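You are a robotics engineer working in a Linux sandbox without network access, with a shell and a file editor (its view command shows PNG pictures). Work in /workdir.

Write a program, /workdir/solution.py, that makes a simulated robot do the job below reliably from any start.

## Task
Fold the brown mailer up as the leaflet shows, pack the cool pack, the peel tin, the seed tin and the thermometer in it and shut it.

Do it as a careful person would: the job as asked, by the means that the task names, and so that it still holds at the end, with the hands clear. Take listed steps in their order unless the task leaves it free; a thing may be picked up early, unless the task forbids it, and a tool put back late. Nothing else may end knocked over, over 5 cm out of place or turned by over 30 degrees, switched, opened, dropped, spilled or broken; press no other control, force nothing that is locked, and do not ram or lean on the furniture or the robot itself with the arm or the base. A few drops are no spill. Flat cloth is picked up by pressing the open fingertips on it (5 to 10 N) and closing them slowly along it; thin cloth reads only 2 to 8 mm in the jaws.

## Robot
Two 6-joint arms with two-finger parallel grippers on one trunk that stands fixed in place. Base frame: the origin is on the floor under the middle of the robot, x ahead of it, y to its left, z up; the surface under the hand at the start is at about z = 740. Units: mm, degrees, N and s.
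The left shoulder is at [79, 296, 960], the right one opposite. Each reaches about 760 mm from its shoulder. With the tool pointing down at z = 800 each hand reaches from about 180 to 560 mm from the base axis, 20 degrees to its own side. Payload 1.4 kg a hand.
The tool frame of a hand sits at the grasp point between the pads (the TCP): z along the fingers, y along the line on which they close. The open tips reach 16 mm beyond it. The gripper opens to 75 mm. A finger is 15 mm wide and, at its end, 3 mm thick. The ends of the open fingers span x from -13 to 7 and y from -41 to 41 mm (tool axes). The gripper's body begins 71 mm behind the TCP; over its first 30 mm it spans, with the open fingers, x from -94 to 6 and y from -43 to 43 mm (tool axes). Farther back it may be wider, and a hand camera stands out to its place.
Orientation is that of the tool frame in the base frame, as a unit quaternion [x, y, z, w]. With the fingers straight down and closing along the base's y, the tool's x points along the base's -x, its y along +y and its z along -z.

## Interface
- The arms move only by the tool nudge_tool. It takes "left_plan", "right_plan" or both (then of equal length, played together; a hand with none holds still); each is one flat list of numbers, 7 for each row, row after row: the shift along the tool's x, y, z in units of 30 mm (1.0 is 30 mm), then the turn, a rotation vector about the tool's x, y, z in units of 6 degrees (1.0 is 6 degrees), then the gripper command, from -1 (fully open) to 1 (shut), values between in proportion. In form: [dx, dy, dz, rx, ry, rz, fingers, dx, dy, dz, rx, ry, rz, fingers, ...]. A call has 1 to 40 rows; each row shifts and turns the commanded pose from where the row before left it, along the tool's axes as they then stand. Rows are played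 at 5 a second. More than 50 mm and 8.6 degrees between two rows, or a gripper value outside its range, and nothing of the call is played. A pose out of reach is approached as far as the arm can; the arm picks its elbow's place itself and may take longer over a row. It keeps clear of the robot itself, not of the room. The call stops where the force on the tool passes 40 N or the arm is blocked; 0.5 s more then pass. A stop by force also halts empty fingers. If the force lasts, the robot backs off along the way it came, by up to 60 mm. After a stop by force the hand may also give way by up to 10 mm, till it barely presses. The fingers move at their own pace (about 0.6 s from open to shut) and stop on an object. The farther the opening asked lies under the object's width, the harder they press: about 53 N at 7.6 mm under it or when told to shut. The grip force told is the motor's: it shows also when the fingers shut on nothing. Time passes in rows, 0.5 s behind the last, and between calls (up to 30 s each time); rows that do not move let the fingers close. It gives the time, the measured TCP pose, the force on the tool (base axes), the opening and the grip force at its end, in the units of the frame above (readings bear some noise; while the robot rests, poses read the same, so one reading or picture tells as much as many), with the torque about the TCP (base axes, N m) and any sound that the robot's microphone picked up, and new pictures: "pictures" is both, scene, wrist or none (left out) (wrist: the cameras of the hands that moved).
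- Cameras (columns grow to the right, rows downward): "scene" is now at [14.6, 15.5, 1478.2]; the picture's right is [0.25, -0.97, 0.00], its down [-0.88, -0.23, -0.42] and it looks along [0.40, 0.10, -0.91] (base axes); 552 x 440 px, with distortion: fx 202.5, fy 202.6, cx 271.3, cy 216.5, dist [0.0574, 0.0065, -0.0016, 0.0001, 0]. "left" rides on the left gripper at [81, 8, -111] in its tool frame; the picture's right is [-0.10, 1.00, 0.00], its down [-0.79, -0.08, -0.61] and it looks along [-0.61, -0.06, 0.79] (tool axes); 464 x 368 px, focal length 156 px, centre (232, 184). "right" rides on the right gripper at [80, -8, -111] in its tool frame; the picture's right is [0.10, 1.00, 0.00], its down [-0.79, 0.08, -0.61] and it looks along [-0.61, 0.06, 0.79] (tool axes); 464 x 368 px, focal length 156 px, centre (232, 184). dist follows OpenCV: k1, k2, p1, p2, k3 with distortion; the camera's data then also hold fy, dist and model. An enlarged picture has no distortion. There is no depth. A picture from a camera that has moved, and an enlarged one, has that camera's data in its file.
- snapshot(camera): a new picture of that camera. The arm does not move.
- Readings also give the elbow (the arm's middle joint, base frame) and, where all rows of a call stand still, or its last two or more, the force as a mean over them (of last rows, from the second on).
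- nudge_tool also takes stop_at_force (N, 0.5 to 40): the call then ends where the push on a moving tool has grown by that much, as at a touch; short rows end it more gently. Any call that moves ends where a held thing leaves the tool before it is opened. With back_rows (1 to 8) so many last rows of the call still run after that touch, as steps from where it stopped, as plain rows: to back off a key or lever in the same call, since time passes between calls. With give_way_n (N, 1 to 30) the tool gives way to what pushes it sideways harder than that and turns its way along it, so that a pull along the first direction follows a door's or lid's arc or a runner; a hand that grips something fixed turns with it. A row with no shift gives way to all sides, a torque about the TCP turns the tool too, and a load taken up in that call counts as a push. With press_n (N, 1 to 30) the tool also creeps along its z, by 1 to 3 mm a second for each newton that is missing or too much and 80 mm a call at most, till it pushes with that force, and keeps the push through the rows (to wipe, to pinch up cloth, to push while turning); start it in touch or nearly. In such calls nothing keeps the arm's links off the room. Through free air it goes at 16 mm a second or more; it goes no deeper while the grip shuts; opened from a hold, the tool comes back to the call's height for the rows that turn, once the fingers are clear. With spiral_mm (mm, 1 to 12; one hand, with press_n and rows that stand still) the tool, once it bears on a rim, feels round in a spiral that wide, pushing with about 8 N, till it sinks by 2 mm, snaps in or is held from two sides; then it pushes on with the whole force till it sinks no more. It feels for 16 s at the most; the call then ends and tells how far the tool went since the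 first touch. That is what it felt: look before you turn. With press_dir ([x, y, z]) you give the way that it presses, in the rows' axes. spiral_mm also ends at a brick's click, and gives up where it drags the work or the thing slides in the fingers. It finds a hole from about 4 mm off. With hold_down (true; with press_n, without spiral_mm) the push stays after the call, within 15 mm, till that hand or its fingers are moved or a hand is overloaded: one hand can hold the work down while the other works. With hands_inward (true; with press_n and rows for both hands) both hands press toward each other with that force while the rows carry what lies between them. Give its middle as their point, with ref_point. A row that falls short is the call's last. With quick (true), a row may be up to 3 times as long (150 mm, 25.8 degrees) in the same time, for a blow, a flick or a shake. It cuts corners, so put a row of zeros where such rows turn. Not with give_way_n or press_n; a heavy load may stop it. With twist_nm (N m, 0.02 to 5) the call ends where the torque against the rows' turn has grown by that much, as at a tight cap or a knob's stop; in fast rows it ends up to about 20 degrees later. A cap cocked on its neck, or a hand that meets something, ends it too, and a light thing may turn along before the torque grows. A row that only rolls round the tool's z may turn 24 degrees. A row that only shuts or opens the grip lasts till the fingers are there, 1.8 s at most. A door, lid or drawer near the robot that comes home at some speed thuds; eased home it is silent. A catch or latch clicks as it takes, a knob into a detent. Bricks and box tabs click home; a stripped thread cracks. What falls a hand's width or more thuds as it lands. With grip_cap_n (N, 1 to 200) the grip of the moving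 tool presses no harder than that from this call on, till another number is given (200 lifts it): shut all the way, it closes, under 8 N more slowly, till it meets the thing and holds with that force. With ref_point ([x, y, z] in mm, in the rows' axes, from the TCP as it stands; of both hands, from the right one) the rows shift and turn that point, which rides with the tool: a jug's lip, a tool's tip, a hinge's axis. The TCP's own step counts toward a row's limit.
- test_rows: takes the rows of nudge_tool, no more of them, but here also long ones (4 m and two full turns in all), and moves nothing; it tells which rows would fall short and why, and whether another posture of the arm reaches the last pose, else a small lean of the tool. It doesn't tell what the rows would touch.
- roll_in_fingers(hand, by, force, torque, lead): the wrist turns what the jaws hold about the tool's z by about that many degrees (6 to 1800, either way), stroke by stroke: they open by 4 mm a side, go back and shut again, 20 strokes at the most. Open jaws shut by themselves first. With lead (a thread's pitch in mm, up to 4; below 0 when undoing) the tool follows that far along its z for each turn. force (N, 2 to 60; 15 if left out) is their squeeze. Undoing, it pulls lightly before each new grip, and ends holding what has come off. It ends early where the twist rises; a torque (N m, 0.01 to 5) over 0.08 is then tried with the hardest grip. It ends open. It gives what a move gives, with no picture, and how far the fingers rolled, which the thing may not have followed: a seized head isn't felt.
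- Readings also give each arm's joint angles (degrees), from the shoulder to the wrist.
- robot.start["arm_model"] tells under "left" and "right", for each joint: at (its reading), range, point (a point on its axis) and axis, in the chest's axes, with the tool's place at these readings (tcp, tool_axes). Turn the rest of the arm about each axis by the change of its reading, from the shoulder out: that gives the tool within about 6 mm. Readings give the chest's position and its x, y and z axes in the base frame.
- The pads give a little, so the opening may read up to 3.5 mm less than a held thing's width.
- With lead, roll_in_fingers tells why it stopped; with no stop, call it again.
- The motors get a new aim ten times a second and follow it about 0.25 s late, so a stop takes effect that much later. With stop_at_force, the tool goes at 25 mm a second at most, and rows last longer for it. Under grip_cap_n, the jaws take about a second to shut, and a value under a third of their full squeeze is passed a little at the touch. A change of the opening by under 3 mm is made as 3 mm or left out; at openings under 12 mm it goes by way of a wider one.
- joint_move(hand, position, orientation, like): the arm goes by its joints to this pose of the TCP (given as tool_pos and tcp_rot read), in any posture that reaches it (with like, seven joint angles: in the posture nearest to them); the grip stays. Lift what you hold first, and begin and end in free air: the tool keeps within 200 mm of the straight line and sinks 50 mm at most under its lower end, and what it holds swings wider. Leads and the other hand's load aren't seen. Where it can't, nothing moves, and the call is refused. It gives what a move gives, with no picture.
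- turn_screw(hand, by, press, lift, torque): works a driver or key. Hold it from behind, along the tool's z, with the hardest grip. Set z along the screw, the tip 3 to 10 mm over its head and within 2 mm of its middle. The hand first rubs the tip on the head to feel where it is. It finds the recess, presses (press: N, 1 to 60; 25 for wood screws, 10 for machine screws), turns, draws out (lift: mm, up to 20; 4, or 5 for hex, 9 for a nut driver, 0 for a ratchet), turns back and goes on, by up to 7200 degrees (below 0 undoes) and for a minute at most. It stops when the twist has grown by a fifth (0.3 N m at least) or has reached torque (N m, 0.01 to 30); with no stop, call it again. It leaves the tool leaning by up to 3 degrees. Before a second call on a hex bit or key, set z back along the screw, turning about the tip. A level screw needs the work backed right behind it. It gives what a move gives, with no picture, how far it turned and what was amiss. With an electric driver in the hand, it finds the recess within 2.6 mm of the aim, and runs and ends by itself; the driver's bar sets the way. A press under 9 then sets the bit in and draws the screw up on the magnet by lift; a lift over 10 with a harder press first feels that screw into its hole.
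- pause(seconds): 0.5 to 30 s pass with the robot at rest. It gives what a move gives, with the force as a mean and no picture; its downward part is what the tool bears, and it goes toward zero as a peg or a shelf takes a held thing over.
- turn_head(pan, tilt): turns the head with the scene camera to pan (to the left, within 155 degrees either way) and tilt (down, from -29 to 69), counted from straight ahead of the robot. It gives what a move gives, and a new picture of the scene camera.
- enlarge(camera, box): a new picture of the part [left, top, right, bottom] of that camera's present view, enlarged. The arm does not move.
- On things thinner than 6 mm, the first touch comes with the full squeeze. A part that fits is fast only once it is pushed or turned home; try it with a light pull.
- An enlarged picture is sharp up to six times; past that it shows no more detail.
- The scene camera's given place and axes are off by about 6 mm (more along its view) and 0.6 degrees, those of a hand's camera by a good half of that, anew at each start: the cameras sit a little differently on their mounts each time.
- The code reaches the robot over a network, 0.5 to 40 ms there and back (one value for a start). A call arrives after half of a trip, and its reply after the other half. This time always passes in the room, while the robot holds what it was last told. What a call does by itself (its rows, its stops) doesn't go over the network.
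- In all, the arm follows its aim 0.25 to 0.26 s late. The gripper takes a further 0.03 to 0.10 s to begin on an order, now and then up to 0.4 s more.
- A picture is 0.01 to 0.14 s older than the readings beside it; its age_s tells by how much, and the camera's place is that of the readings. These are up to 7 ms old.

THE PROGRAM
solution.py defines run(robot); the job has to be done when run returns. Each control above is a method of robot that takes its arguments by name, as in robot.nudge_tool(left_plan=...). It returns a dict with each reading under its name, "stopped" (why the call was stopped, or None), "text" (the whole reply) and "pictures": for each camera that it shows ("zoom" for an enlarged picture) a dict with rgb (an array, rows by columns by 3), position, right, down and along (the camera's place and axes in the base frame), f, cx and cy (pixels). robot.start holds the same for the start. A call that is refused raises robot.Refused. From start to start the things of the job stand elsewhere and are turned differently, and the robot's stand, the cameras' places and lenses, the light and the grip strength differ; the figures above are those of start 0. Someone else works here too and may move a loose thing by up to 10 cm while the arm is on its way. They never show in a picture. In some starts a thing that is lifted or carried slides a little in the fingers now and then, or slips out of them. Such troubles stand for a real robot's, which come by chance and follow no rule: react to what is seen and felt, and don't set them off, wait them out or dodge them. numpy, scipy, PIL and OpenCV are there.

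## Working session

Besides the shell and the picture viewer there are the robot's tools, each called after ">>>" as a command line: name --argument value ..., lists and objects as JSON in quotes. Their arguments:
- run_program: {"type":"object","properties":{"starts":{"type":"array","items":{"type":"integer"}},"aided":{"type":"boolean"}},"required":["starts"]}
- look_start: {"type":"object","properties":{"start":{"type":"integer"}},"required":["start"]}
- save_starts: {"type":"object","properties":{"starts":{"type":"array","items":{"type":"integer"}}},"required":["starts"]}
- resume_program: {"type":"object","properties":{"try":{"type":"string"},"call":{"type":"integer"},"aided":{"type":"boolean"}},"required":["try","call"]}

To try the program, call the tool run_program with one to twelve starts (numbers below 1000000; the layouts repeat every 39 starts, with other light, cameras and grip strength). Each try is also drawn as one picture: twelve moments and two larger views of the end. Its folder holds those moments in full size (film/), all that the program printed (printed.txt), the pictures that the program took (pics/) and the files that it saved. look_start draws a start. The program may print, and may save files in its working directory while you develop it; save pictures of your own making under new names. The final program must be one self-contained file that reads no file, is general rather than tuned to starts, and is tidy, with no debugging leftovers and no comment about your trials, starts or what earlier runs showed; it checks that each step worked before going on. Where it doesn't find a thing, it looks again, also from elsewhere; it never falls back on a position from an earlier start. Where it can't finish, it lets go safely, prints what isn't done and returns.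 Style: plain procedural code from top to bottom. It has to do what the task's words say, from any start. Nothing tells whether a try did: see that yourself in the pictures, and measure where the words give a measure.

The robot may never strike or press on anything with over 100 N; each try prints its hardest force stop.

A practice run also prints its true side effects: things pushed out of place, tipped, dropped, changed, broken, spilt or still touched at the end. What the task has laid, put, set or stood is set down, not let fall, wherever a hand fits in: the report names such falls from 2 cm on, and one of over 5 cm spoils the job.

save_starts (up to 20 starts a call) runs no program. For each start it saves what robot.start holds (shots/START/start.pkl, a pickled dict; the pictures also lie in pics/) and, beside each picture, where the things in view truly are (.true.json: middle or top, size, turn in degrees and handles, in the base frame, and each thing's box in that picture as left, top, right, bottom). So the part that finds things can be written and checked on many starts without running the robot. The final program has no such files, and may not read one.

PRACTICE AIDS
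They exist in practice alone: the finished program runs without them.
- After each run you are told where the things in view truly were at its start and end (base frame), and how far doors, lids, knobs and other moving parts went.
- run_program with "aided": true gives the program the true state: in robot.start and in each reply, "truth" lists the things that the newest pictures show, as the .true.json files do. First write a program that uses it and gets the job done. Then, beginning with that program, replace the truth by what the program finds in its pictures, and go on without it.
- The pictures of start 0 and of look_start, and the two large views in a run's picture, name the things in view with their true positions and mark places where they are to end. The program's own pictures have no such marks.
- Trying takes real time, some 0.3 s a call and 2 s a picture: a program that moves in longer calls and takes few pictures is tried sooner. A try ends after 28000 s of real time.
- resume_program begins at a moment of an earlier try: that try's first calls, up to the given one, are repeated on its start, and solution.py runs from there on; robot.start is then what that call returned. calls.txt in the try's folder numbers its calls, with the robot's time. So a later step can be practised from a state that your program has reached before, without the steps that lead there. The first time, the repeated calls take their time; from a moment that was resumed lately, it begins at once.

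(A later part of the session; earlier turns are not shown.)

```bash
cd /workdir && cat src/c_arm.py src/i_lid.py src/z_run.py
```

```text
# ---------------------------------------------------------------- the arms

SIDE = {'left': 1, 'right': -1}
OTHER = {'left': 'right', 'right': 'left'}
TIP = np.array([0, 0, 16.0])
LIMITS = np.array([[-148, 173], [-88, 118], [2, 175], [-88, 88], [2, 178], [-118, 118]])
STIFFNESS = np.array([200, 330, 250, 27, 30, 10]) * np.pi / 180  # N m per degree
PLAY = np.array([.12, .3, .12, .55, .6, .55])  # degrees by which friction makes a joint trail
SAG = np.array([0, .02, .13, .55, .7, 1.0])  # degrees per N m of weight that the readings do not show
MASSES = np.array([0, 1.4, 1.0, .45, .4, .7])
MOUNT = {'left': twist(np.array([80.45, 7.72, -111.41, -.496, -.5476, 1.6018])),
         'right': twist(np.array([80.48, -7.76, -110.64, -.5337, -.4833, 1.4155]))}
HAND_CORNERS = np.array([(x, y, z) for y in (-30, 30) for x, z in
                         ((6, 16), (-92, -56), (-94, -101), (97, -96), (97, -130), (-80, -200), (-8, -200))])


def forward(hand, q):
    """The tool's pose, and a point and the direction of each joint's axis."""
    s = SIDE[hand]
    points = np.array([[60, 300 * s, 919], [80, 300 * s, 960], [80, 300 * s, 1224],
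                       [20, 300 * s, 1469], [-19.5, 300 * s, 1543], [20, 300 * s, 1543]])
    joints = np.array([[0, 0, -s], [0, 1, 0], [0, 1, 0], [0, 1, 0], [-s, 0, 0], [0, 1, 0]])
    T, P, A = np.eye(4), [], []
    for point, joint, angle in zip(points, joints, q):
        P.append(xf(T, point))
        A.append(T[:3, :3] @ joint)
        R = rot(joint, angle)
        T = T @ pose(R, point - R @ point)
    return T @ pose([[1, 0, 0], [0, 0, -s], [0, s, 0]], [64, 133.7 * s, 1543]), np.array(P), np.array(A)


def inverse(hand, T):
    """The joint angles, elbow up, and how far they are from their limits: below 0 is out of reach."""
    s, x, z = SIDE[hand], T[:3, 0], T[:3, 2]
    wrist = T[:3, 3] - 166.3 * z - 44 * x - [60, 300 * s, 960]
    q1 = azimuth(wrist)
    out, across = np.array([cs(q1), sn(q1), 0]), np.array([-sn(q1), cs(q1), 0])
    pitch = azimuth([z[2], z @ out]) % 360
    r, h = wrist @ out - 20 - 74 * sn(pitch), wrist[2] - 74 * cs(pitch)
    upper, fore = 264, np.hypot(245, 60)
    bend = np.degrees(np.arccos(np.clip((r * r + h * h - upper ** 2 - fore ** 2) / (2 * upper * fore), -1, 1)))
    q2 = azimuth([h, r]) - azimuth([upper + fore * cs(bend), fore * sn(bend)])
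    q3 = bend + azimuth([245, 60])
    q5 = np.degrees(np.arccos(np.clip(-s * (z @ across), -1, 1)))
    axis5 = out * cs(pitch) - UP * sn(pitch)
    q = np.array([-s * q1, q2, q3, pitch - q2 - q3, q5, azimuth([axis5 @ x, -s * (np.cross(axis5, x) @ z)])])
    return q, min((q - LIMITS[:, 0]).min(), (LIMITS[:, 1] - q).min(), (upper + fore - np.hypot(r, h)) / 2)


def room(hand, T):
    """How far a pose is from the arm's limits and from the robot's own stand; below 0 it cannot be taken."""
    P = xf(T, HAND_CORNERS)
    return min(inverse(hand, T)[1], np.maximum(P[:, 0] - 162, P[:, 2] - 885).min() / 2)


def weight_torques(hand, q):
    T, P, A = forward(hand, q)
    centres = np.array([P[0], (P[1] + P[2]) / 2, (P[2] + P[3]) / 2, P[4], P[5], xf(T, [-35, 0, -100])])
    return np.array([np.cross(9.8e-3 * MASSES[j:] @ (centres[j:] - P[j]), -UP) @ A[j] for j in range(6)])


def joint_errors(errors, torques):
    """An arm's errors: six joint offsets, six of its camera's mount, six additions to the sag, three of its shoulder."""
    return errors[:6] + (SAG + errors[12:18]) * torques


def true_pose(hand, errors, q, torques):
    return shift(errors[18:]) @ forward(hand, q + joint_errors(errors, torques))[0]


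def mount(hand, errors):
    return MOUNT[hand] @ twist(np.r_[errors[6:9], np.radians(errors[9:12])])


def reading(hand):
    return pose(Rotation.from_quat(G['reply'][hand + '_tcp_rot']).as_matrix(), G['reply'][hand + '_tool_pos'])


def where(hand):
    """The hand's true pose."""
    q = inverse(hand, reading(hand))[0]
    return true_pose(hand, G[hand]['errors'], q, weight_torques(hand, q))


def width(hand):
    return G['reply'][hand + '_grip_width']


# ---------------------------------------------------------------- moving
# A goal holds a hand's pose T, the point of the tool that does the work, the force F there and the opening w.

def call(name, **arguments):
    reply = getattr(G['robot'], name)(**arguments)
    if 'left_tool_pos' in reply:
        G['reply'] = reply
    G['heard'] += reply.get('heard') or ''
    dbg(log(name, reply, args=arguments))
    return reply


def axes(z, x):
    """Tool axes with the fingers along z and the camera's side as near to x as can be."""
    z = np.array(z, float) / norm(z)
    x = x - z * (z @ x)
    return np.array([x / norm(x), np.cross(z, x) / norm(x), z]).T


def aim(lean, toward):
    """Fingers leant from straight down toward an azimuth, the camera trailing."""
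    return rot(UP, toward) @ rot([0, -1, 0], lean) @ np.diag([-1, 1, -1])


def lowest(R):
    """The lowest point of the shut fingertips."""
    corners = np.array([(x, y, 16) for x in (-6, 6.5) for y in (-3, 3)])
    return corners[corners @ R[2] < (corners @ R[2]).min() + 1].mean(0)


def goal(R, p, point=TIP, F=(0, 0, 0), w=0):
    point = np.array(point, float)
    return dict(T=pose(R, p - R @ point), point=point, F=np.array(F, float), w=w)


def moved(g, T):
    return dict(g, T=T @ g['T'], F=T[:3, :3] @ g['F'])


def at_mailer(*arguments, **named):
    """A goal given in the mailer's frame."""
    return moved(goal(*arguments, **named), G['B'])


def stay(hand, **changes):
    return dict(G[hand]['goal'], **changes)


def drawn_back(g, mm, up=0):
    return dict(moved(g, shift(up * UP - mm * g['T'][:3, 2])), F=np.zeros(3))


def take_stock(hand):
    """After a stop the robot aims the hand at where it is."""
    G[hand].update(goal=stay(hand, T=where(hand), F=np.zeros(3)), sent=reading(hand), adrift=True,
                   q=inverse(hand, reading(hand))[0])


def in_reach(hand, g):
    """The goal, tilted about its working point by the least that brings it within the arm's range."""
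    p = xf(g['T'], g['point'])
    for tilt in range(0, 41, 2):
        turns = [rot([cs(a), sn(a), 0], tilt) for a in range(0, 360 if tilt else 1, 45)]
        T = max((pose(R, p - R @ p) @ g['T'] for R in turns), key=lambda T: room(hand, T))
        if room(hand, T) > 2:
            dbg(tilt and say('TILTED', hand, tilt))
            return dict(g, T=T)
    raise Stopped('out of reach')


def blend(hand, a, b, t, by_joints):
    g = {k: a[k] + t * (b[k] - a[k]) for k in ('point', 'F', 'w')}
    if by_joints and t < 1:
        qa, qb = inverse(hand, a['T'])[0], inverse(hand, b['T'])[0]
        return in_reach(hand, dict(g, T=forward(hand, qa + t * (qb - qa))[0]))
    return dict(g, T=between(a['T'] @ shift(a['point']), b['T'] @ shift(b['point']), t) @ shift(-g['point']))


def command(hand, g):
    """The pose to ask for so that the goal comes true, in spite of the joints' errors, softness and friction."""
    arm = G[hand]
    q = inverse(hand, shift(-arm['errors'][18:]) @ g['T'])[0]
    _, P, A = forward(hand, q)
    torques = (np.cross((xf(g['T'], g['point']) - P) / 1e3, g['F']) * A).sum(1)
    q = q - joint_errors(arm['errors'], weight_torques(hand, q))
    arm.update(trailing=np.clip(arm['trailing'] + (q - arm['q']) / .4, -1, 1), q=q)
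    return forward(hand, q + torques / STIFFNESS + PLAY * arm['trailing'])[0]


def rows_to(goals, mm, deg, by_joints):
    """The rows that take each hand from its last goal to the one given."""
    rows = {hand: [] for hand in goals}
    steps = max(max(*gap(stay(h)['T'], g['T']) / (mm, deg), norm(g['F'] - stay(h)['F']) / 8, 1) for h, g in goals.items())
    for t in np.linspace(0, 1, int(np.ceil(steps)) + 1)[1:]:
        now = {h: blend(h, stay(h), g, t, by_joints) for h, g in goals.items()}
        asked = {h: command(h, g) for h, g in now.items()}
        parts = int(max(max(gap(G[h]['sent'], T) / (48, 8.4)) for h, T in asked.items())) + 1
        for h, T in asked.items():
            poses = [between(G[h]['sent'], T, k / parts) for k in range(parts + 1)]
            for D in (inv(A) @ B for A, B in zip(poses, poses[1:])):
                rows[h].append([*D[:3, 3] / 30, *np.degrees(rotvec(D[:3, :3])) / 6, np.clip(1 - now[h]['w'] / 37.5, -1, 1)])
            G[h]['sent'] = T
    for h, g in goals.items():
        G[h]['goal'] = g
    return rows


def drive(ways, mm=30, deg=7, settle=0, by_joints=False, carrying=False, **options):
    """Takes the hands through their goals together, so many mm and degrees a row; raises Stopped at a stop."""
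    ways = {h: [in_reach(h, g) for g in (way if isinstance(way, list) else [way])] for h, way in ways.items()}
    pressing = {h: stay(h) for h in SIDE if h not in ways and norm(stay(h)['F'])}
    rows, ends = {h: [] for h in ways}, []
    for i in range(max(map(len, ways.values()))):
        for h, more in rows_to({h: way[min(i, len(way) - 1)] for h, way in ways.items()}, mm, deg, by_joints).items():
            rows[h] += more
        ends.append(len(rows[h]))
    rows = {h: r + [[0] * 6 + r[-1][6:]] * settle for h, r in rows.items()}
    for first in range(0, ends[-1] + settle, 40):
        reply = call('nudge_tool', **{h + '_plan': np.ravel(r[first:first + 40]).tolist() for h, r in rows.items()}, **options)
        why = reply['stopped'] or ''
        short = [h for h in ways if h + ' hand out of reach' in reply['text']]
        for h in SIDE if why else short:
            take_stock(h)
        row = re.search(r'row (\d+)', why)
        if 'left the tool' in why and not carrying:  # card that leaves the fingers is no reason to stop
            done = np.searchsorted(ends, first + int(row[1])) if row else len(ends)
            rest = {h: way[min(done, len(way) - 1):] for h, way in ways.items()}
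            return drive({**rest, **pressing}, mm, deg, settle, by_joints, **options)
        if why or short:
            raise Stopped(why or 'out of reach')


def travel(ways, **options):
    drive(ways, 42, 7.5, by_joints=True, **options)


def bear(hand, newtons):
    """Corrects the hand's height until it presses down that hard; returns by how much."""
    total = 0
    for _ in range(2):
        excess = G['reply'][hand + '_contact_force'][2] - newtons
        if abs(excess) > 3.5:
            rise = np.clip(excess / 2.2, -5, 5)
            drive({hand: moved(stay(hand), shift(rise * UP))})
            total += rise
    return total


def above(g, height):
    """The goal with the fingertips lifted to that height over the table."""
    return dict(moved(g, shift((TABLE + height - xf(g['T'], TIP)[2]) * UP)), F=np.zeros(3))


def home(hand, w=75, out=310):
    return goal(aim(20, (out - 390) * .44 * SIDE[hand]), [295, out * SIDE[hand], 890], w=w)


def go_home(*hands, out=310):
    """Takes the hands out of the head camera's view of the work."""
    travel({h: home(h, stay(h)['w'], out) for h in hands or SIDE})
    for h in hands or SIDE:
        if G[h]['adrift']:
            T = G[h]['sent']
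            call('joint_move', hand=h, position=T[:3, 3].tolist(), like=G['reply'][h + '_joint angles'],
                 orientation=Rotation.from_matrix(T[:3, :3]).as_quat().tolist())
            G[h]['adrift'] = False


def withdraw():
    """After a mishap: lets go, and draws the hands back and up and home."""
    for back, up in (60, 15), (20, 70), (0, 120):
        try:
            low = [h for h in SIDE if gap(stay(h)['T'], home(h)['T'])[0] > 60]
            for h in low:
                drive({h: stay(h, F=np.zeros(3), w=max(width(h) + 12, stay(h)['w']) if width(h) > 1 else 0)}, grip_cap_n=200)
            for h in low:
                g = drawn_back(stay(h), back, up)
                drive({h: [g, above(g, max(150, xf(g['T'], TIP)[2] - TABLE))]})
            return go_home()
        except Stopped:
            continue
    raise Unfinished('the hands are caught')
# ---------------------------------------------------------------- the lid

def lid_frames(lid, tuck=0):
    return frames({'back': 89, 'lid': lid, 'tuck': tuck})


def at_wing(s, lid, angle, w, r=40, off=0):
    """The side's hand astride the lid's edge, one fingertip behind the wing when that is folded by the angle."""
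    R, depth = axes([-s * sn(62) * cs(5), -cs(62), -sn(62) * sn(5)], FRONT), 3.5 + off
    p = [s * (82.2 + r * cs(angle) + depth * sn(angle)), 178, 1.4 + r * sn(angle) - depth * cs(angle)]
    return moved(goal(R, p, (0, (w / 2 + 1.5) * np.sign(R[2, 1]), 16), w=w), G['B'] @ lid_frames(lid)['lid'])


def at_tuck(s, lid, tuck, w, off=0, force=0):
    """The side's hand astride the tuck flap, pushing down along the lid."""
    lean, F = 58 if s < 0 else 38, lid_frames(lid, tuck)
    g = drawn_back(goal(axes([-s * sn(lean), -cs(lean), 0], FRONT), [18 * s, 240, 1.4], w=w), off)
    return dict(moved(g, G['B'] @ F['tuck']), F=-force * (G['B'] @ F['lid'])[:3, 1])


def at_front(s, z, w):
    return at_mailer(aim(42, 90 + 90 * s), [58 * s, -57, z], w=w)


def take_lid(s):
    """The hand of side s takes the front wall, and the other hand the tuck flap."""
    hand, holder, lid, tuck = HAND[s], HAND[-s], fold('lid'), fold('tuck')
    travel({holder: [above(stay(holder, w=70), 260), at_tuck(-s, lid, tuck, 70, 85)], hand: at_front(s, 95, 40)})
    drive({holder: at_tuck(-s, lid, tuck, 70), hand: at_front(s, 42, 40)}, 20)
    drive({holder: at_tuck(-s, lid, tuck, 0), hand: at_front(s, 42, 0)}, settle=3)
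    dbg(sh('top', holder))
    if width(holder) < 1:
        raise Stopped('the tuck flap is not in the fingers')


def leave_lid(s, tuck):
    hand, holder = HAND[s], HAND[-s]
    drive({holder: at_tuck(-s, 5, tuck, 0)}, 15)
    drive({holder: at_tuck(-s, 5, tuck, 70), hand: stay(hand, w=40)}, settle=2)
    drive({holder: at_tuck(-s, 5, tuck, 70, 70), hand: drawn_back(stay(hand), 70, 10)})
    G['folds'].update(lid=0, tuck=tuck)


def fold_wing(s):
    """While the other hand keeps the lid upright, squeezes the wing flat on it so that it springs back square."""
    hand, holder, tuck = HAND[s], HAND[-s], fold('tuck')
    take_lid(s)
    drive({holder: [at_tuck(-s, a, tuck, 0, 0, f) for a, f in zip(np.linspace(fold('lid'), 13, 4), (0, 4, 10, 18))]}, 15)
    drive({hand: at_front(s, 42, 40)}, settle=1)
    drive({hand: drawn_back(at_front(s, 42, 40), 80, 10)})
    G['folds']['lid'] = 10
    look({'lid': (2, 18)})
    lid = fold('lid')
    travel({hand: [moved(at_wing(s, lid, 0, 50, 130, -60), shift(20 * UP)), at_wing(s, lid, 0, 50, 85, 14)]})
    drive({hand: [at_wing(s, lid, 0, 50, 40, 12)] + [at_wing(s, lid, a, 50 + a / 7) for a in (0, 20, 40, 60, 80, 100, 115)]}, 12)
    drive({hand: [at_wing(s, lid, a, 40 * sn(a) + 3.5) for a in (120, 135, 150, 160)]}, 8, settle=2)
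    call('pause', seconds=7)
    dbg(peek('wing'))
    drive({hand: [at_wing(s, lid, a, 40 * sn(a) + 8) for a in (140, 120, 100)]
           + [at_wing(s, lid, 80, 55), at_wing(s, lid, 80, 55, off=50)]}, 15)
    G['folds']['wing' + END[s]] = 92
    leave_lid(s, tuck)


def fold_tuck():
    """Sets the tuck flap's crease."""
    take_lid(-1)
    first = (fold('lid') + 4, fold('tuck') + 10)
    drive({'right': [at_tuck(1, *a, 0) for a in (first, (8, 40), (0, 62), (-10, 83), (-20, 100))]}, 12, 5, settle=2)
    dbg(peek('tuck'))
    drive({'right': [at_tuck(1, *a, 0) for a in ((-10, 80), (5, 60), (22, 50))]}, 12, 5)
    leave_lid(-1, 50)


def lid_from_side():
    """Measures the lid and the tuck flap with the left hand's camera; from above they hide in the mailer's outline."""
    travel({'left': at_mailer(axes([sn(40), 0, -cs(40)], FRONT), [-140, 65, 165])}, settle=1)
    p = hand_view('left')
    G['folds'] = fit_mailer(p, evidence(p), G['B'], G['folds'], {'lid': (-20, 92), 'tuck': (0, 110)})[1]
    dbg(report('side', ['lid', 'tuck']))
    go_home('left')
    return fold('lid')


def tucking(lid, tuck, force=0, off=0, slack=0):
    """The right hand astride the lid's front crease: the near fingertip on the tuck flap, the far one on the lid."""
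    F, lean = lid_frames(lid, tuck), lid - 25 + max(116 - tuck, 0) / 2.5
    R = axes([0, sn(lean), -cs(lean)], [1, 0, 0]) @ rot([0, -1, 0], 45)
    near, side = xf(F['tuck'], [0, 224 + np.interp(tuck, [50, 85], [39, 35]), -off]), np.sign(R[1, 1])
    w = min(xf(inv(F['lid']), near)[2] / -(side * R[:, 1] @ F['lid'][:3, 2]) + slack, 66)
    return at_mailer(R, near, (6, -side * w / 2, 16), force * np.array([0, .37, -.93]), w)


def on_lid(lid, force=0, off=0):
    """The left hand's fingertips on the lid."""
    F, R = lid_frames(lid)['lid'], axes([sn(35), 0, -cs(35)], FRONT)
    return at_mailer(R, xf(F, [-50, 186, -off]), lowest(R), force * F[:3, 2])


def hold_side_wall():
    hold('left', axes([sn(40), 0, -cs(40)], FRONT), (-90, -8, 60), 25, 60)


def open_lid():
    """Pushes a half shut lid upright again, with a fingertip between the wing and the tuck flap."""
    def way(lid, u, depth):
        return at_mailer(from_side(1, 68, 0), xf(lid_frames(lid)['lid'], [u, 227, depth]))

    lid = fold('lid')
    hold_side_wall()
    travel({'right': [above(stay('right', w=0), 170), way(lid, 130, 30)]})
    drive({'right': [way(lid, 64, 30)] + [way(a, 64, 14) for a in np.linspace(lid, -17, 6)]}, 15)
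    dbg(sh('open', 'right'), peek('open'))
    drive({'right': [way(-5, 64, 14), way(8, 64, 30), way(8, 150, 30)]}, 20)
    let_go('left', 60, 40)
    G['folds']['lid'] = 5


def tuck_in():
    """Pinches the tuck flap in and brings it down behind the front wall; the left hand takes the lid over."""
    lid, tuck = fold('lid'), fold('tuck')
    hold_side_wall()
    travel({'right': [above(stay('right'), 260), drawn_back(tucking(lid, tuck, 0, 12, 35), 50)]})
    drive({'right': [tucking(lid, tuck, 0, off, 35) for off in (12, 0)]}, 15)
    drive({'right': [tucking(max(a, lid), *more) for a, *more in
                     ((0, 70, 3, 0, 25), (8, 90, 6, 0, 14), (10, 105, 8, 0, 6), (12, 120, 9, 0, 1), (15, 130, 5, 0, -4))]}, 8, 4, 1)
    dbg(sh('pinch', 'right'), peek('pinch'))
    if gap(where('right'), stay('right')['T'])[0] > 11 or G['reply']['right_finger_force'] > 20:
        raise Stopped('the tuck flap has not folded')
    let_go('left', 70, 10)
    dbg(sh('alone', 'right'), peek('alone'))
    drive({'right': [tucking(a, 130, 1 + (a < 40), 0, -4) for a in (30, 50, 60, 68)]}, 8, 4)
    dbg(sh('68', 'right'), peek('68'))
    travel({'left': drawn_back(on_lid(68), 40)})
    drive({'left': [on_lid(68, 0, 10), on_lid(72, 5)]}, 8, settle=1)
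    drive({'right': [tucking(70, 104, 0, 2, 22), drawn_back(tucking(70, 104, 0, 6, 22), 70)]}, 8, 4)
    dbg(sh('free', 'left'), peek('free'))


def press_lid(lid):
    drive({'left': [on_lid(a, force) for a, force in ((lid, 5), (90, 6), (90, 13))]}, 6)
    go_home('right')
    call('pause', seconds=4)
    dbg(sh('90', 'left'), peek('90'))
    drive({'left': [on_lid(90, 0, off) for off in (5, 70)]}, 15)
    G['folds'].update(lid=90, tuck=90)


def shut_lid():
    """Does what the lid needs next, by how it stands."""
    lid = fold('lid')
    if lid > 64:
        travel({'left': [above(stay('left', w=0), 170), drawn_back(on_lid(lid), 40)]})
        press_lid(lid)
    elif lid > 24:
        open_lid()
    elif fold('tuck') < 38:
        fold_tuck()
    else:
        tuck_in()
        press_lid(80)
# ---------------------------------------------------------------- the job

def until(what, done, act, free=None, tries=4):
    """Does a step and looks at what came of it, until it is done."""
    dbg(mark(what))
    for _ in range(tries):
        if done():
            return
        dbg(_ and say('AGAIN', what))
        try:
            act()
            go_home()
        except Stopped as why:
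            dbg(say('FAILED', what, why))
            withdraw()
        look(free)
    if not done():
        raise Unfinished(what)


def begin(robot):
    G.update(robot=robot, reply=robot.start, heard='', eye=np.eye(4), B=flat(400, 0, 0), folds={}, things={}, packed=[],
             rounds=[], ends=[], dips={})
    dbg(log('start', robot.start))
    for hand in SIDE:
        G[hand] = dict(goal=goal(np.eye(3), UP, w=75), errors=np.zeros(21), trailing=np.zeros(6))
        take_stock(hand)
    go_home(out=480)
    head = call('turn_head', pan=0, tilt=60)['pictures']['scene']
    G['head'] = dict(head, pose=camera(head), size=np.array(head['rgb'].shape[1::-1]))
    p = overview()
    survey_table(p)
    search_mailer(p, 180)
    look()
    until('finding out where the hands are', lambda: G['rounds'], lambda: calibrate(FIRST_VIEWS))


def lay_out():
    """Moves the things out of the way and slides the blank crosswise before the robot."""
    s = 1 if abs(wrapped(place_of(G['B'])[2])) < 90 else -1
    target = flat(max(350, G['edge'] + 75), -60 * s, 90 - 90 * s)
    swept = np.concatenate([xf(on_the_way(G['B'], target, t), card_points({}, 27))[:, :2] for t in np.linspace(0, 1, 9)])
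    go_home(out=480)
    p = overview()
    for name in THINGS:
        G['things'][name] = np.r_[fit_thing(p, name, (460, 0), (290, 620))[0], 0]
    for name in THINGS:
        find(name)

    def aside(name):
        place = G['things'][name]
        return abs(place[1]) > 345 and norm(swept - place[:2], axis=1).min() > 40 + THINGS[name][0] / 2

    for name in sorted(THINGS, key=lambda name: -abs(G['things'][name][1])):
        until(f'moving the {name} aside', lambda: find(name) or aside(name), lambda: park(name, swept), tries=5)
    until('sliding the blank into place', lambda: lies_at(target, 20, 7), lambda: slide(target), tries=8)
    until('finding out where the hands are', lambda: len(G['rounds']) > 1, lambda: calibrate(SECOND_VIEWS))


def long_walls():
    lid_hand = 'left' if near_side()[0] < 0 else 'right'
    until('lifting the front wall', lambda: fold('front') > 13, lambda: pinch_up(OTHER[lid_hand], 'front', 35, 58), {'front': (0, 45)}, 6)
    until('lifting the tuck flap', lambda: fold('tuck') > 15, lambda: pinch_up(lid_hand, 'tuck', 0, 52.5), {'tuck': (0, 60)}, 6)
    until('folding the back wall up', lambda: fold('back') > 77, lambda: raise_back(lid_hand),
          {'back': (0, 100), 'lid': (-45, 45), 'tuck': (0, 60)})
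    until('folding the front wall up', lambda: fold('front') > 77, lambda: raise_front(OTHER[lid_hand]),
          {'front': (10, 100), 'back': (65, 100), 'lid': (-45, 20)})
    target = flat(max(390, G['edge'] + 75), 0, -90)
    until('turning the mailer to face the robot', lambda: lies_at(target, 18, 6), lambda: draw_round(lid_hand, target),
          {'front': (65, 100), 'back': (65, 100), 'lid': (-45, 20), 'tuck': (0, 60)})


def ears(s):
    names = {wall: wall + ' ear' + END[s] for wall in ('back', 'front')}

    def act():
        hold_floor(s)
        for wall, name in names.items():
            if fold(name) < 72:
                fold_ear(s, wall)
        go_home(HAND[s])
        let_go(HAND[-s])

    until(f'folding the{END[s]} ears in', lambda: min(map(fold, names.values())) >= 72, act,
          {'front': (60, 100), 'back': (60, 100), 'lid': (-45, 20), **dict.fromkeys(names.values(), (-15, 110))})


def side(s):
    outer, top, inner = (name + END[s] for name in ('outer', 'top', 'inner'))
    until(f'lifting the{END[s]} inner wall', lambda: fold(inner) > 12, lambda: pinch_up(HAND[s], inner, 10, 55.4, 32, 20), {inner: (0, 45)}, 6)

    def act():
        hold_floor(s)
        for wall in 'back', 'front':
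            if fold(wall) < 84:
                straighten(s, wall)
        if fold(outer) < 35:
            crease_side(s)
        roll_side(s)
        press_home(s)
        go_home(HAND[s])
        let_go(HAND[-s])

    until(f'folding the{END[s]} side wall', lambda: fold(outer) > 82 and fold(top) + fold(inner) > 165, act,
          {'front': (70, 100), 'back': (70, 100), 'lid': (-45, 20), outer: (0, 92), top: (0, 95), inner: (0, 105)})


def packing():
    for name, u, base in (('cool pack', -32, None), ('peel tin', 32, None), ('seed tin', 0, 'peel tin'), ('thermometer', 0, 'cool pack')):
        def packed():
            find(name)
            P = xf(inv(G['B']), placed(outline(name, 0, 0), G['things'][name][None, :3])[0])
            return abs(P[:, 0]).max() < 76 and -48 < P[:, 1].min() and P[:, 1].max() < 60

        until(f'packing the {name}', packed, lambda: pack(name, u, base), tries=6)
        G['packed'].append(name)


def closing():
    for s in END:
        wing = 'wing' + END[s]
        until(f'folding the{END[s]} wing', lambda: fold(wing) > 82, lambda: fold_wing(s), {'lid': (-45, 40), 'tuck': (0, 60), wing: (0, 120)})
    until('folding the tuck flap', lambda: fold('tuck') > 38, fold_tuck, {'lid': (-30, 40), 'tuck': (0, 80)})
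    until('shutting the lid', lambda: lid_from_side() > 85, shut_lid, {'lid': (-10, 91), 'tuck': (0, 100)}, 9)


STEPS = [lay_out, long_walls, lambda: ears(1), lambda: ears(-1), lambda: side(1), lambda: side(-1), packing, closing]


def run(robot):
    try:
        begin(robot)
        for step in STEPS:
            step()
    except Unfinished as what:
        print('Not done:', what)
```

```bash
cd /workdir && cat src/d_sight.py src/e_calibrate.py
```

```text
# ---------------------------------------------------------------- pictures

def camera(p):
    return pose(Rotation.from_matrix(np.transpose([p['right'], p['down'], p['along']])).as_matrix(), p['position'])


def project(p, X):
    """The pixels of points in a picture."""
    d = xf(inv(p['pose']), X)
    return d[..., :2] / np.maximum(d[..., 2:], 1) * p['f'] + [p['cx'] - .5, p['cy'] - .5]


def on_table(p):
    """The point of the table's plane that each pixel shows."""
    rows, cols = np.indices(p['rgb'].shape[:2]) + .5
    d = np.dstack([(cols - p['cx']) / p['f'], (rows - p['cy']) / p['f'], np.ones_like(cols)]) @ p['pose'][:3, :3].T
    return p['pose'][:3, 3] + d * (TABLE - p['pose'][2, 3]) / np.minimum(d[..., 2:], -.01)


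def zoom(centre, radius):
    """The head camera's picture of what lies within that radius of a point."""
    head = G['head']
    size = head['size']
    half = size * np.clip(head['f'] * radius / xf(inv(head['pose']), centre)[2] / size[0], 1 / 12, .49)
    middle = np.clip(project(head, centre), half, size - half)
    p = call('enlarge', camera='scene', box=[*(middle - half), *(middle + half)])['pictures']['zoom']
    return dict(p, pose=camera(p) @ G['eye'])


def overview():
    return zoom([430, 0, TABLE], 740)


def hand_view(hand):
    p = call('snapshot', camera=hand)['pictures'][hand]
    return dict(p, pose=where(hand) @ mount(hand, G[hand]['errors']))


def blur(image, px):
    return cv2.GaussianBlur(np.float32(image), (0, 0), px)


def sample(image, q):
    return map_coordinates(image, [q[..., 1], q[..., 0]], order=1)


def grid(*ranges):
    return np.stack(np.meshgrid(*ranges, indexing='ij'), -1).reshape(-1, len(ranges))


def tints(p):
    """Brightness, red against blue and green against both, as logarithms."""
    r, g, b = np.log(blur(p['rgb'], .7) + 4).transpose(2, 0, 1)
    return np.dstack([(r + g + b) / 3, r - b, g - (r + b) / 2])


def arms_in(p):
    """The pixels in which an arm or the robot's stand may be."""
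    mask = np.uint8(on_table(p)[..., 0] < 200)
    for hand in SIDE:
        T, P, _ = forward(hand, inverse(hand, reading(hand))[0])
        fingers, rod = xf(T, [[0, -25, -10], [0, 25, -10]]), xf(T, [[0, 0, -118], [85, 0, -114]])
        for a, b, r in (P[2], P[3], 55), (P[3], P[4], 60), (P[5], xf(T, [-44, 0, -70]), 64), (*fingers, 30), (*rod, 22):
            for c in np.linspace(a, b, 8):
                cv2.circle(mask, project(p, c).astype(int), int(r * p['f'] / max(xf(inv(p['pose']), c)[2], 60)), 1, -1)
    return mask > 0


def against_table(p):
    """The tints, counted from those of the bare table in the same picture."""
    t = tints(p)
    bare = (on_table(p)[..., 0] > G['edge'] + 6) & (abs(t[..., :2] - G['grey'][:2]) < [.7, .15]).all(2)
    return t - (np.median(t[bare], 0) if bare.sum() > 500 else G['grey'])


def survey_table(p):
    """Finds the table's colour and its near edge."""
    t, X, arms = tints(p), on_table(p), arms_in(p)
    middle = t[(abs(X[..., 0] - 480) < 110) & (abs(X[..., 1]) < 520) & ~arms]
    G['grey'] = np.median(middle[abs(middle[:, 1] - np.percentile(middle[:, 1], 25)) < .1], 0)
    bare = (abs(t[..., :2] - G['grey'][:2]) < [.5, .13]).all(2)
    xs = np.arange(440, 203, -4)
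    q = project(p, grid(xs, np.arange(-520, 521, 5), [TABLE]))
    share = sample(np.float32(bare & ~arms), q).reshape(len(xs), -1).sum(1) / sample(np.float32(~arms), q).reshape(len(xs), -1).sum(1)
    G['edge'] = next((x for x, s in zip(xs, share) if s < .3), xs[-1])


def placed(points, places):
    """A set of points at each of many places (x, y, yaw) on the table."""
    (u, v, z), x, y, c, s = points.T, places[:, :1], places[:, 1:2], cs(places[:, 2:]), sn(places[:, 2:])
    return np.dstack([x + c * u - s * v, y + s * u + c * v, TABLE + z + 0 * x])


def gathered(p, image, points, places):
    """For each place, the mean of an image at the points."""
    return sample(image, project(p, placed(points, places))).mean(1)


def edge_strength(J, q, d):
    """How plain an edge is at the pixels q that runs in the directions d."""
    xx, xy, yy = (sample(j, q) for j in J)
    tx, ty = np.moveaxis(d, -1, 0) / (norm(d, axis=-1) + 1e-6)
    across, along = xx * ty * ty - 2 * xy * tx * ty + yy * tx * tx, xx * tx * tx + 2 * xy * tx * ty + yy * ty * ty
    return np.sqrt(np.maximum(across - .3 * along, 0))


def edge_tensor(t):
    gx, gy = (cv2.Sobel(t[..., :2], -1, *d, scale=1 / 8) for d in ((1, 0), (0, 1)))
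    return [blur((a * b).sum(2), 1.2) for a, b in ((gx, gx), (gx, gy), (gy, gy))]


# ---------------------------------------------------------------- finding the mailer and the angles of its creases

LOOPS = [np.array([(u, v, CARD / 2) for u, v in panel[3]]) for panel in PANELS.values()]
EDGE_AT = np.c_[EDGE, np.full(len(EDGE), CARD / 2), np.ones(len(EDGE))]
EDGE_ALONG = np.c_[-EDGE_OUT[:, 1], EDGE_OUT[:, 0], np.zeros((len(EDGE), 2))]


def card_points(folds, step=18):
    """Points spread over the card as it is folded."""
    P = grid(np.arange(-207, 208, step), np.arange(-108, 271, step), [CARD / 2])
    return np.concatenate([xf(F, P[panel_at(P[:, :2]) == i + 1]) for i, F in enumerate(frames(folds).values())])


def evidence(p):
    """What speaks for card at each pixel, the edges there, and whether the pixel is free of the arms."""
    t = against_table(p)
    brown = np.clip((t[..., 1] - .22) / .1, -1, 1)
    arms = cv2.morphologyEx(np.uint8((brown < -.3) & arms_in(p)), cv2.MORPH_OPEN, np.ones((5, 5)))
    known = 1 - blur(cv2.dilate(arms, np.ones((7, 7))), 1)
    return brown * known * np.where(on_table(p)[..., 0] > G['edge'] + 6, 1, brown < 0), edge_tensor(t), known


def agreement(p, seen, B, folds):
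    """How well the outline and the visible edges of the mailer, so placed and folded, match a picture."""
    brown, J, known = seen
    F = B @ np.array(list(frames(folds).values()))
    mask = np.zeros(brown.shape, np.uint8)
    for T, loop in zip(F, LOOPS):
        cv2.fillPoly(mask, [np.int32(project(p, xf(T, loop)) * 16)], 1, shift=4)
    X, D = (np.einsum('nij,nj->ni', F[EDGE_PANEL], A) for A in (EDGE_AT, EDGE_ALONG))
    eye, S = (inv(F) @ p['pose'][:, 3])[:, None, :3], X @ inv(F)[:, :3].transpose(0, 2, 1)
    t = (CARD / 2 - eye[..., 2]) / (S[..., 2] - eye[..., 2])
    met = panel_at(eye[..., :2] + t[..., None] * (S - eye)[..., :2]) == np.arange(1, len(F) + 1)[:, None]
    q = project(p, X[:, :3])
    d = project(p, (X + D)[:, :3]) - q
    weight = ~(met & (t < .995)).any(0) * sample(known, q) * np.where(EDGE_GAP > 1, 4, 1.2) * norm(d, axis=1)
    drawn = np.zeros(brown.shape, np.float32)
    np.add.at(drawn, tuple(np.clip(q[:, ::-1] + .5, 0, np.array(brown.shape) - 1).astype(int).T), weight)
    weight /= np.maximum(5 * sample(blur(drawn, 2), q), 1)  # an edge of the picture counts once, however many lie on it
    return weight @ (np.tanh(edge_strength(J, q, d) / .09) - .4) + .15 * cv2.mean(brown, mask)[0] * cv2.countNonZero(mask)


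def fit_mailer(p, seen, B, folds, free):
    """The place and folds that match best; free gives the creases that may have changed, each with its range."""
    names = list(free)
    start = np.r_[place_of(B), [folds.get(name, 0) for name in names]]
    low, high = np.array([(-1e4, 1e4)] * 3 + list(free.values())).T
    ways = list(np.diag([1, 1, .5] + [1] * len(names)))
    ways += [ways[3 + names.index(PANELS[name][0])] - ways[3 + i] for i, name in enumerate(names)
             if PANELS[name][0] in names and PANELS[name][2] == PANELS[PANELS[name][0]][2]]

    def state(x):
        return flat(*x[:3]), {**folds, **dict(zip(names, x[3:]))}

    def scan(x, way, steps):
        return max(np.unique(np.clip(x + np.outer(steps, way), low, high), axis=0),
                   key=lambda x: agreement(p, seen, *state(x)) - 3 * np.log(1 + ((x - start)[3:] / 10) ** 2).sum())

    x = start
    for step in 4, 2, 1.5, .7, .3:
        for _ in range(12):
            before = x
            for way in ways[:3]:
                x = scan(x, way, step * np.arange(-2, 3))
            if (x == before).all():
                break
        for way in ways[3:] if step < 4 else []:
            x = scan(x, way, np.arange(-99, 100, 3) if step > 1 else step * np.arange(-4, 5))
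    return state(x)


def search_mailer(p, turns):
    """Looks for the mailer all over the table, turned by up to so many degrees from how it lay."""
    places = grid(np.arange(220, 640, 16), np.arange(-320, 360, 16), place_of(G['B'])[2] + np.arange(-turns, turns + 1, 9))
    brown, points = blur(evidence(p)[0], 2), card_points(G['folds'])
    G['B'] = flat(*places[np.concatenate([gathered(p, brown, points, part) for part in np.array_split(places, 30)]).argmax()])


def mailer_view():
    X = xf(G['B'], card_points(G['folds']))
    middle = (X.min(0) + X.max(0)) / 2
    return zoom(middle, 1.25 * norm(X - middle, axis=1).max() + 40)


def look(free=None):
    """Measures where the mailer is and how the free creases stand."""
    for turns in 27, 180, 180, 0:
        p = mailer_view()
        seen = evidence(p)
        B, folds = fit_mailer(p, seen, G['B'], G['folds'], free or {})
        points, place = card_points(folds), place_of(B)[None]
        cover = gathered(p, seen[0], points, place)[0] / (gathered(p, abs(seen[0]), points, place)[0] + .02)
        dbg(cover < .85 and say('COVER %.2f' % cover))
        if cover > .7:
            moved_by = gap(B, G['B'])
            G.update(B=B, folds=folds)
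            dbg(report('look', free))
            return moved_by
        if turns:
            go_home(out=480)
            search_mailer(overview(), turns)
    raise Unfinished('the mailer is not to be found')
# ---------------------------------------------------------------- calibrating the arms and cameras on the flat blank

FINGER_ENDS = np.array([[6, -39, 15.5], [6, 39, 15.5]])
ARM_SPREAD = np.array([1, 1, 1, 2, 2, 2, 3, 3, 3, .35, .35, .35, 1e-3, .04, .1, .3, .4, .5, 4, 4, 1])
EYE_SPREAD = np.array([6, 6, 10, .01, .01, .01])
# postures for the left hand's views: offset from the blank, height, turn of the hand, its lean, and where to
FIRST_VIEWS = [(0, 90, 850, -10, 10, -40), (20, 0, 820, -70, 25, -70), (-30, 30, 820, 30, 20, -20), (30, -10, 850, -30, 35, -50)]
SECOND_VIEWS = [(0, 130, 825, 0, 55, -90), (0, 70, 830, -110, 25, -100), (0, -20, 820, 0, 8, 0), (-10, 60, 820, 0, 35, -60)]


def fit_outline(p, B):
    """The camera's pose in the flat blank's frame, the weights of that pose, and the share of the outline matched."""
    rgb, C, free = p['rgb'].astype(float), inv(B) @ p['pose'], EDGE_GAP > 8
    warm, bright = blur(rgb[..., 0] - np.exp(G['grey'][1]) * rgb[..., 2], .6), rgb.sum(2)
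    X = np.c_[EDGE[free], np.full(free.sum(), CARD)]

    def pixels(points, change=np.zeros(6)):
        return project(dict(p, pose=C @ twist(change)), points)

    for reach in 24, 16, 10, 6, 4, 3, 3:
        q = pixels(X)
        n = (pixels(X + EDGE_ALONG[free, :3] / 2) - q) @ [[0, 1], [-1, 0]]
        n /= norm(n, axis=1)[:, None] + 1e-9
        offsets = np.arange(-reach - 3, reach + 3.1, .5)
        Q = q[:, None] + n[:, None] * offsets[:, None]
        c, light = (map_coordinates(image, [Q[..., 1], Q[..., 0]], order=1, mode='nearest') for image in (warm, bright))
        step = (c[:, 4:-8] - c[:, 8:-4]) * (light[:, 12:] > .45 * light[:, :-12])
        best = step[:, 1:-1].argmax(1) + 1
        a, b, c = (step[np.arange(len(q)), best + k] for k in (-1, 0, 1))
        off = offsets[6:-6][best] + .5 * np.clip(.5 * (a - c) / np.minimum(a - 2 * b + c, -1e-6), -1, 1)
        shown = (xf(inv(C), X)[:, 2] > 20) & ((q > 3) & (q < np.array(rgb.shape[1::-1]) - 4)).all(1)
        found = shown & (b > .25 * np.percentile(b, 80))
        J = np.transpose([((pixels(X, d) - q) * n).sum(1) / d.sum() for d in np.diag([.1] * 3 + [1e-3] * 3)])
        x = np.zeros(6)
        for k in range(1, 9):
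            w = found / (1 + ((off - J @ x) / max(.35, reach / 3 / k)) ** 2) ** 2
            H = J.T @ (J * w[:, None]) + np.diag([1e-3] * 3 + [20] * 3) * reach
            x = np.linalg.solve(H, J.T @ (w * off))
        C = C @ twist(x)
    weights = inv(np.linalg.cholesky(.6 * inv(H) + np.diag([.5] * 3 + [np.radians(.08)] * 3) ** 2))
    return C, weights, (found & (abs(off - J @ x) < 1)).sum() / max(shown.sum(), 100)


def finger_end(p, guess):
    """The pixel of a dark fingertip near where it is expected, or None."""
    scale = p['f'] / 156.5
    left, top = np.round(guess - 11 * scale).astype(int).clip(0)
    part = blur(p['rgb'].mean(2), .8)[top:int(guess[1] + 11 * scale), left:int(guess[0] + 11 * scale)]
    dark, light = np.percentile(part, 4), np.median(part[:len(part) // 4])
    labels = cv2.connectedComponents(np.uint8(part < (dark + light) / 2))[1]
    rows, cols = np.nonzero(labels == max(labels[-1], key=lambda k: k and (labels == k).sum()))
    if light > dark + 15 and rows.min() > 0:
        return np.array([left + cols[rows < rows.min() + 2 * scale].mean(), top + rows.min() - .5])


def hand_views(hand, postures):
    """The hand camera's poses over the blank in several postures, and where the fingertips are in its picture."""
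    s, views, close = SIDE[hand], [], []
    x, y = np.clip(xf(G['B'], MIDDLE)[:2], (350, -130), (440, 130))
    for dx, dy, z, turn, lean, toward in postures:
        R = rot([sn(s * toward), -cs(s * toward), 0], lean) @ aim(0, s * turn)
        travel({hand: goal(R, [x + dx, y + s * dy, z], (0, 0, 0), w=75)}, settle=1)
        C, weights, share = fit_outline(hand_view(hand), G['B'])
        dbg(share < .5 and say('view', hand, '%.2f' % share))
        if share > .4:
            q = inverse(hand, reading(hand))[0]
            views.append((hand, (q, weight_torques(hand, q)), C, weights))
        if z < 840:
            close.append(call('enlarge', camera=hand, box=[168, 113, 296, 214.5])['pictures']['zoom'])
    go_home(hand)
    p = dict(close[0], rgb=np.max([c['rgb'] for c in close], 0), pose=MOUNT[hand])
    ends = [(hand, dict(p, rgb=None), X, finger_end(p, project(p, X))) for X in FINGER_ENDS]
    return views, [end for end in ends if end[3] is not None]


def calibrate(postures):
    """Adds a round of views of the blank, and finds the errors of the arms and the head camera from all rounds."""
    (views, ends), (more_views, more_ends) = hand_views('left', postures), hand_views('right', postures)
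    if look()[0] > 5 or min(len(views), len(more_views)) < 2:
        raise Stopped('the blank did not lie still')
    p = mailer_view()
    G['rounds'].append((place_of(G['B']), views + more_views + [('head', camera(p), *fit_outline(p, G['B'])[:2])]))
    G['ends'] += ends + more_ends

    def unpack(x):
        blanks = [flat(*place + 20 * change) for (place, _), change in zip(G['rounds'], x[48:].reshape(-1, 3))]
        return {'left': x[:21] * ARM_SPREAD, 'right': x[21:42] * ARM_SPREAD}, twist(x[42:48] * EYE_SPREAD), blanks

    def misfit(x):
        (errors, eye, blanks), rest = unpack(x), [x]
        for B, (_, seen) in zip(blanks, G['rounds']):
            for by, read, C, weights in seen:
                T = read @ eye if by == 'head' else true_pose(by, errors[by], *read) @ mount(by, errors[by])
                E = inv(B @ C) @ T
                rest.append(weights @ np.r_[E[:3, 3], rotvec(E[:3, :3])])
        for hand, close, X, pixel in G['ends']:
            rest.append((project(dict(close, pose=mount(hand, errors[hand])), X) - pixel) * 450 / close['f'])
        return np.concatenate(rest)

    best = least_squares(misfit, np.zeros(48 + 3 * len(G['rounds'])), loss='soft_l1', f_scale=2.5, max_nfev=15)
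    errors, G['eye'], (*_, G['B']) = unpack(best.x)
    for hand in SIDE:
        G[hand]['errors'] = errors[hand]
    dbg(say('calibrated', len(views + more_views), len(G['ends']), 'cost %.0f' % best.cost, 'eye', G['eye'][:3, 3], np.degrees(rotvec(G['eye'][:3, :3])), errors['left'][:6], errors['right'][:6]))
```

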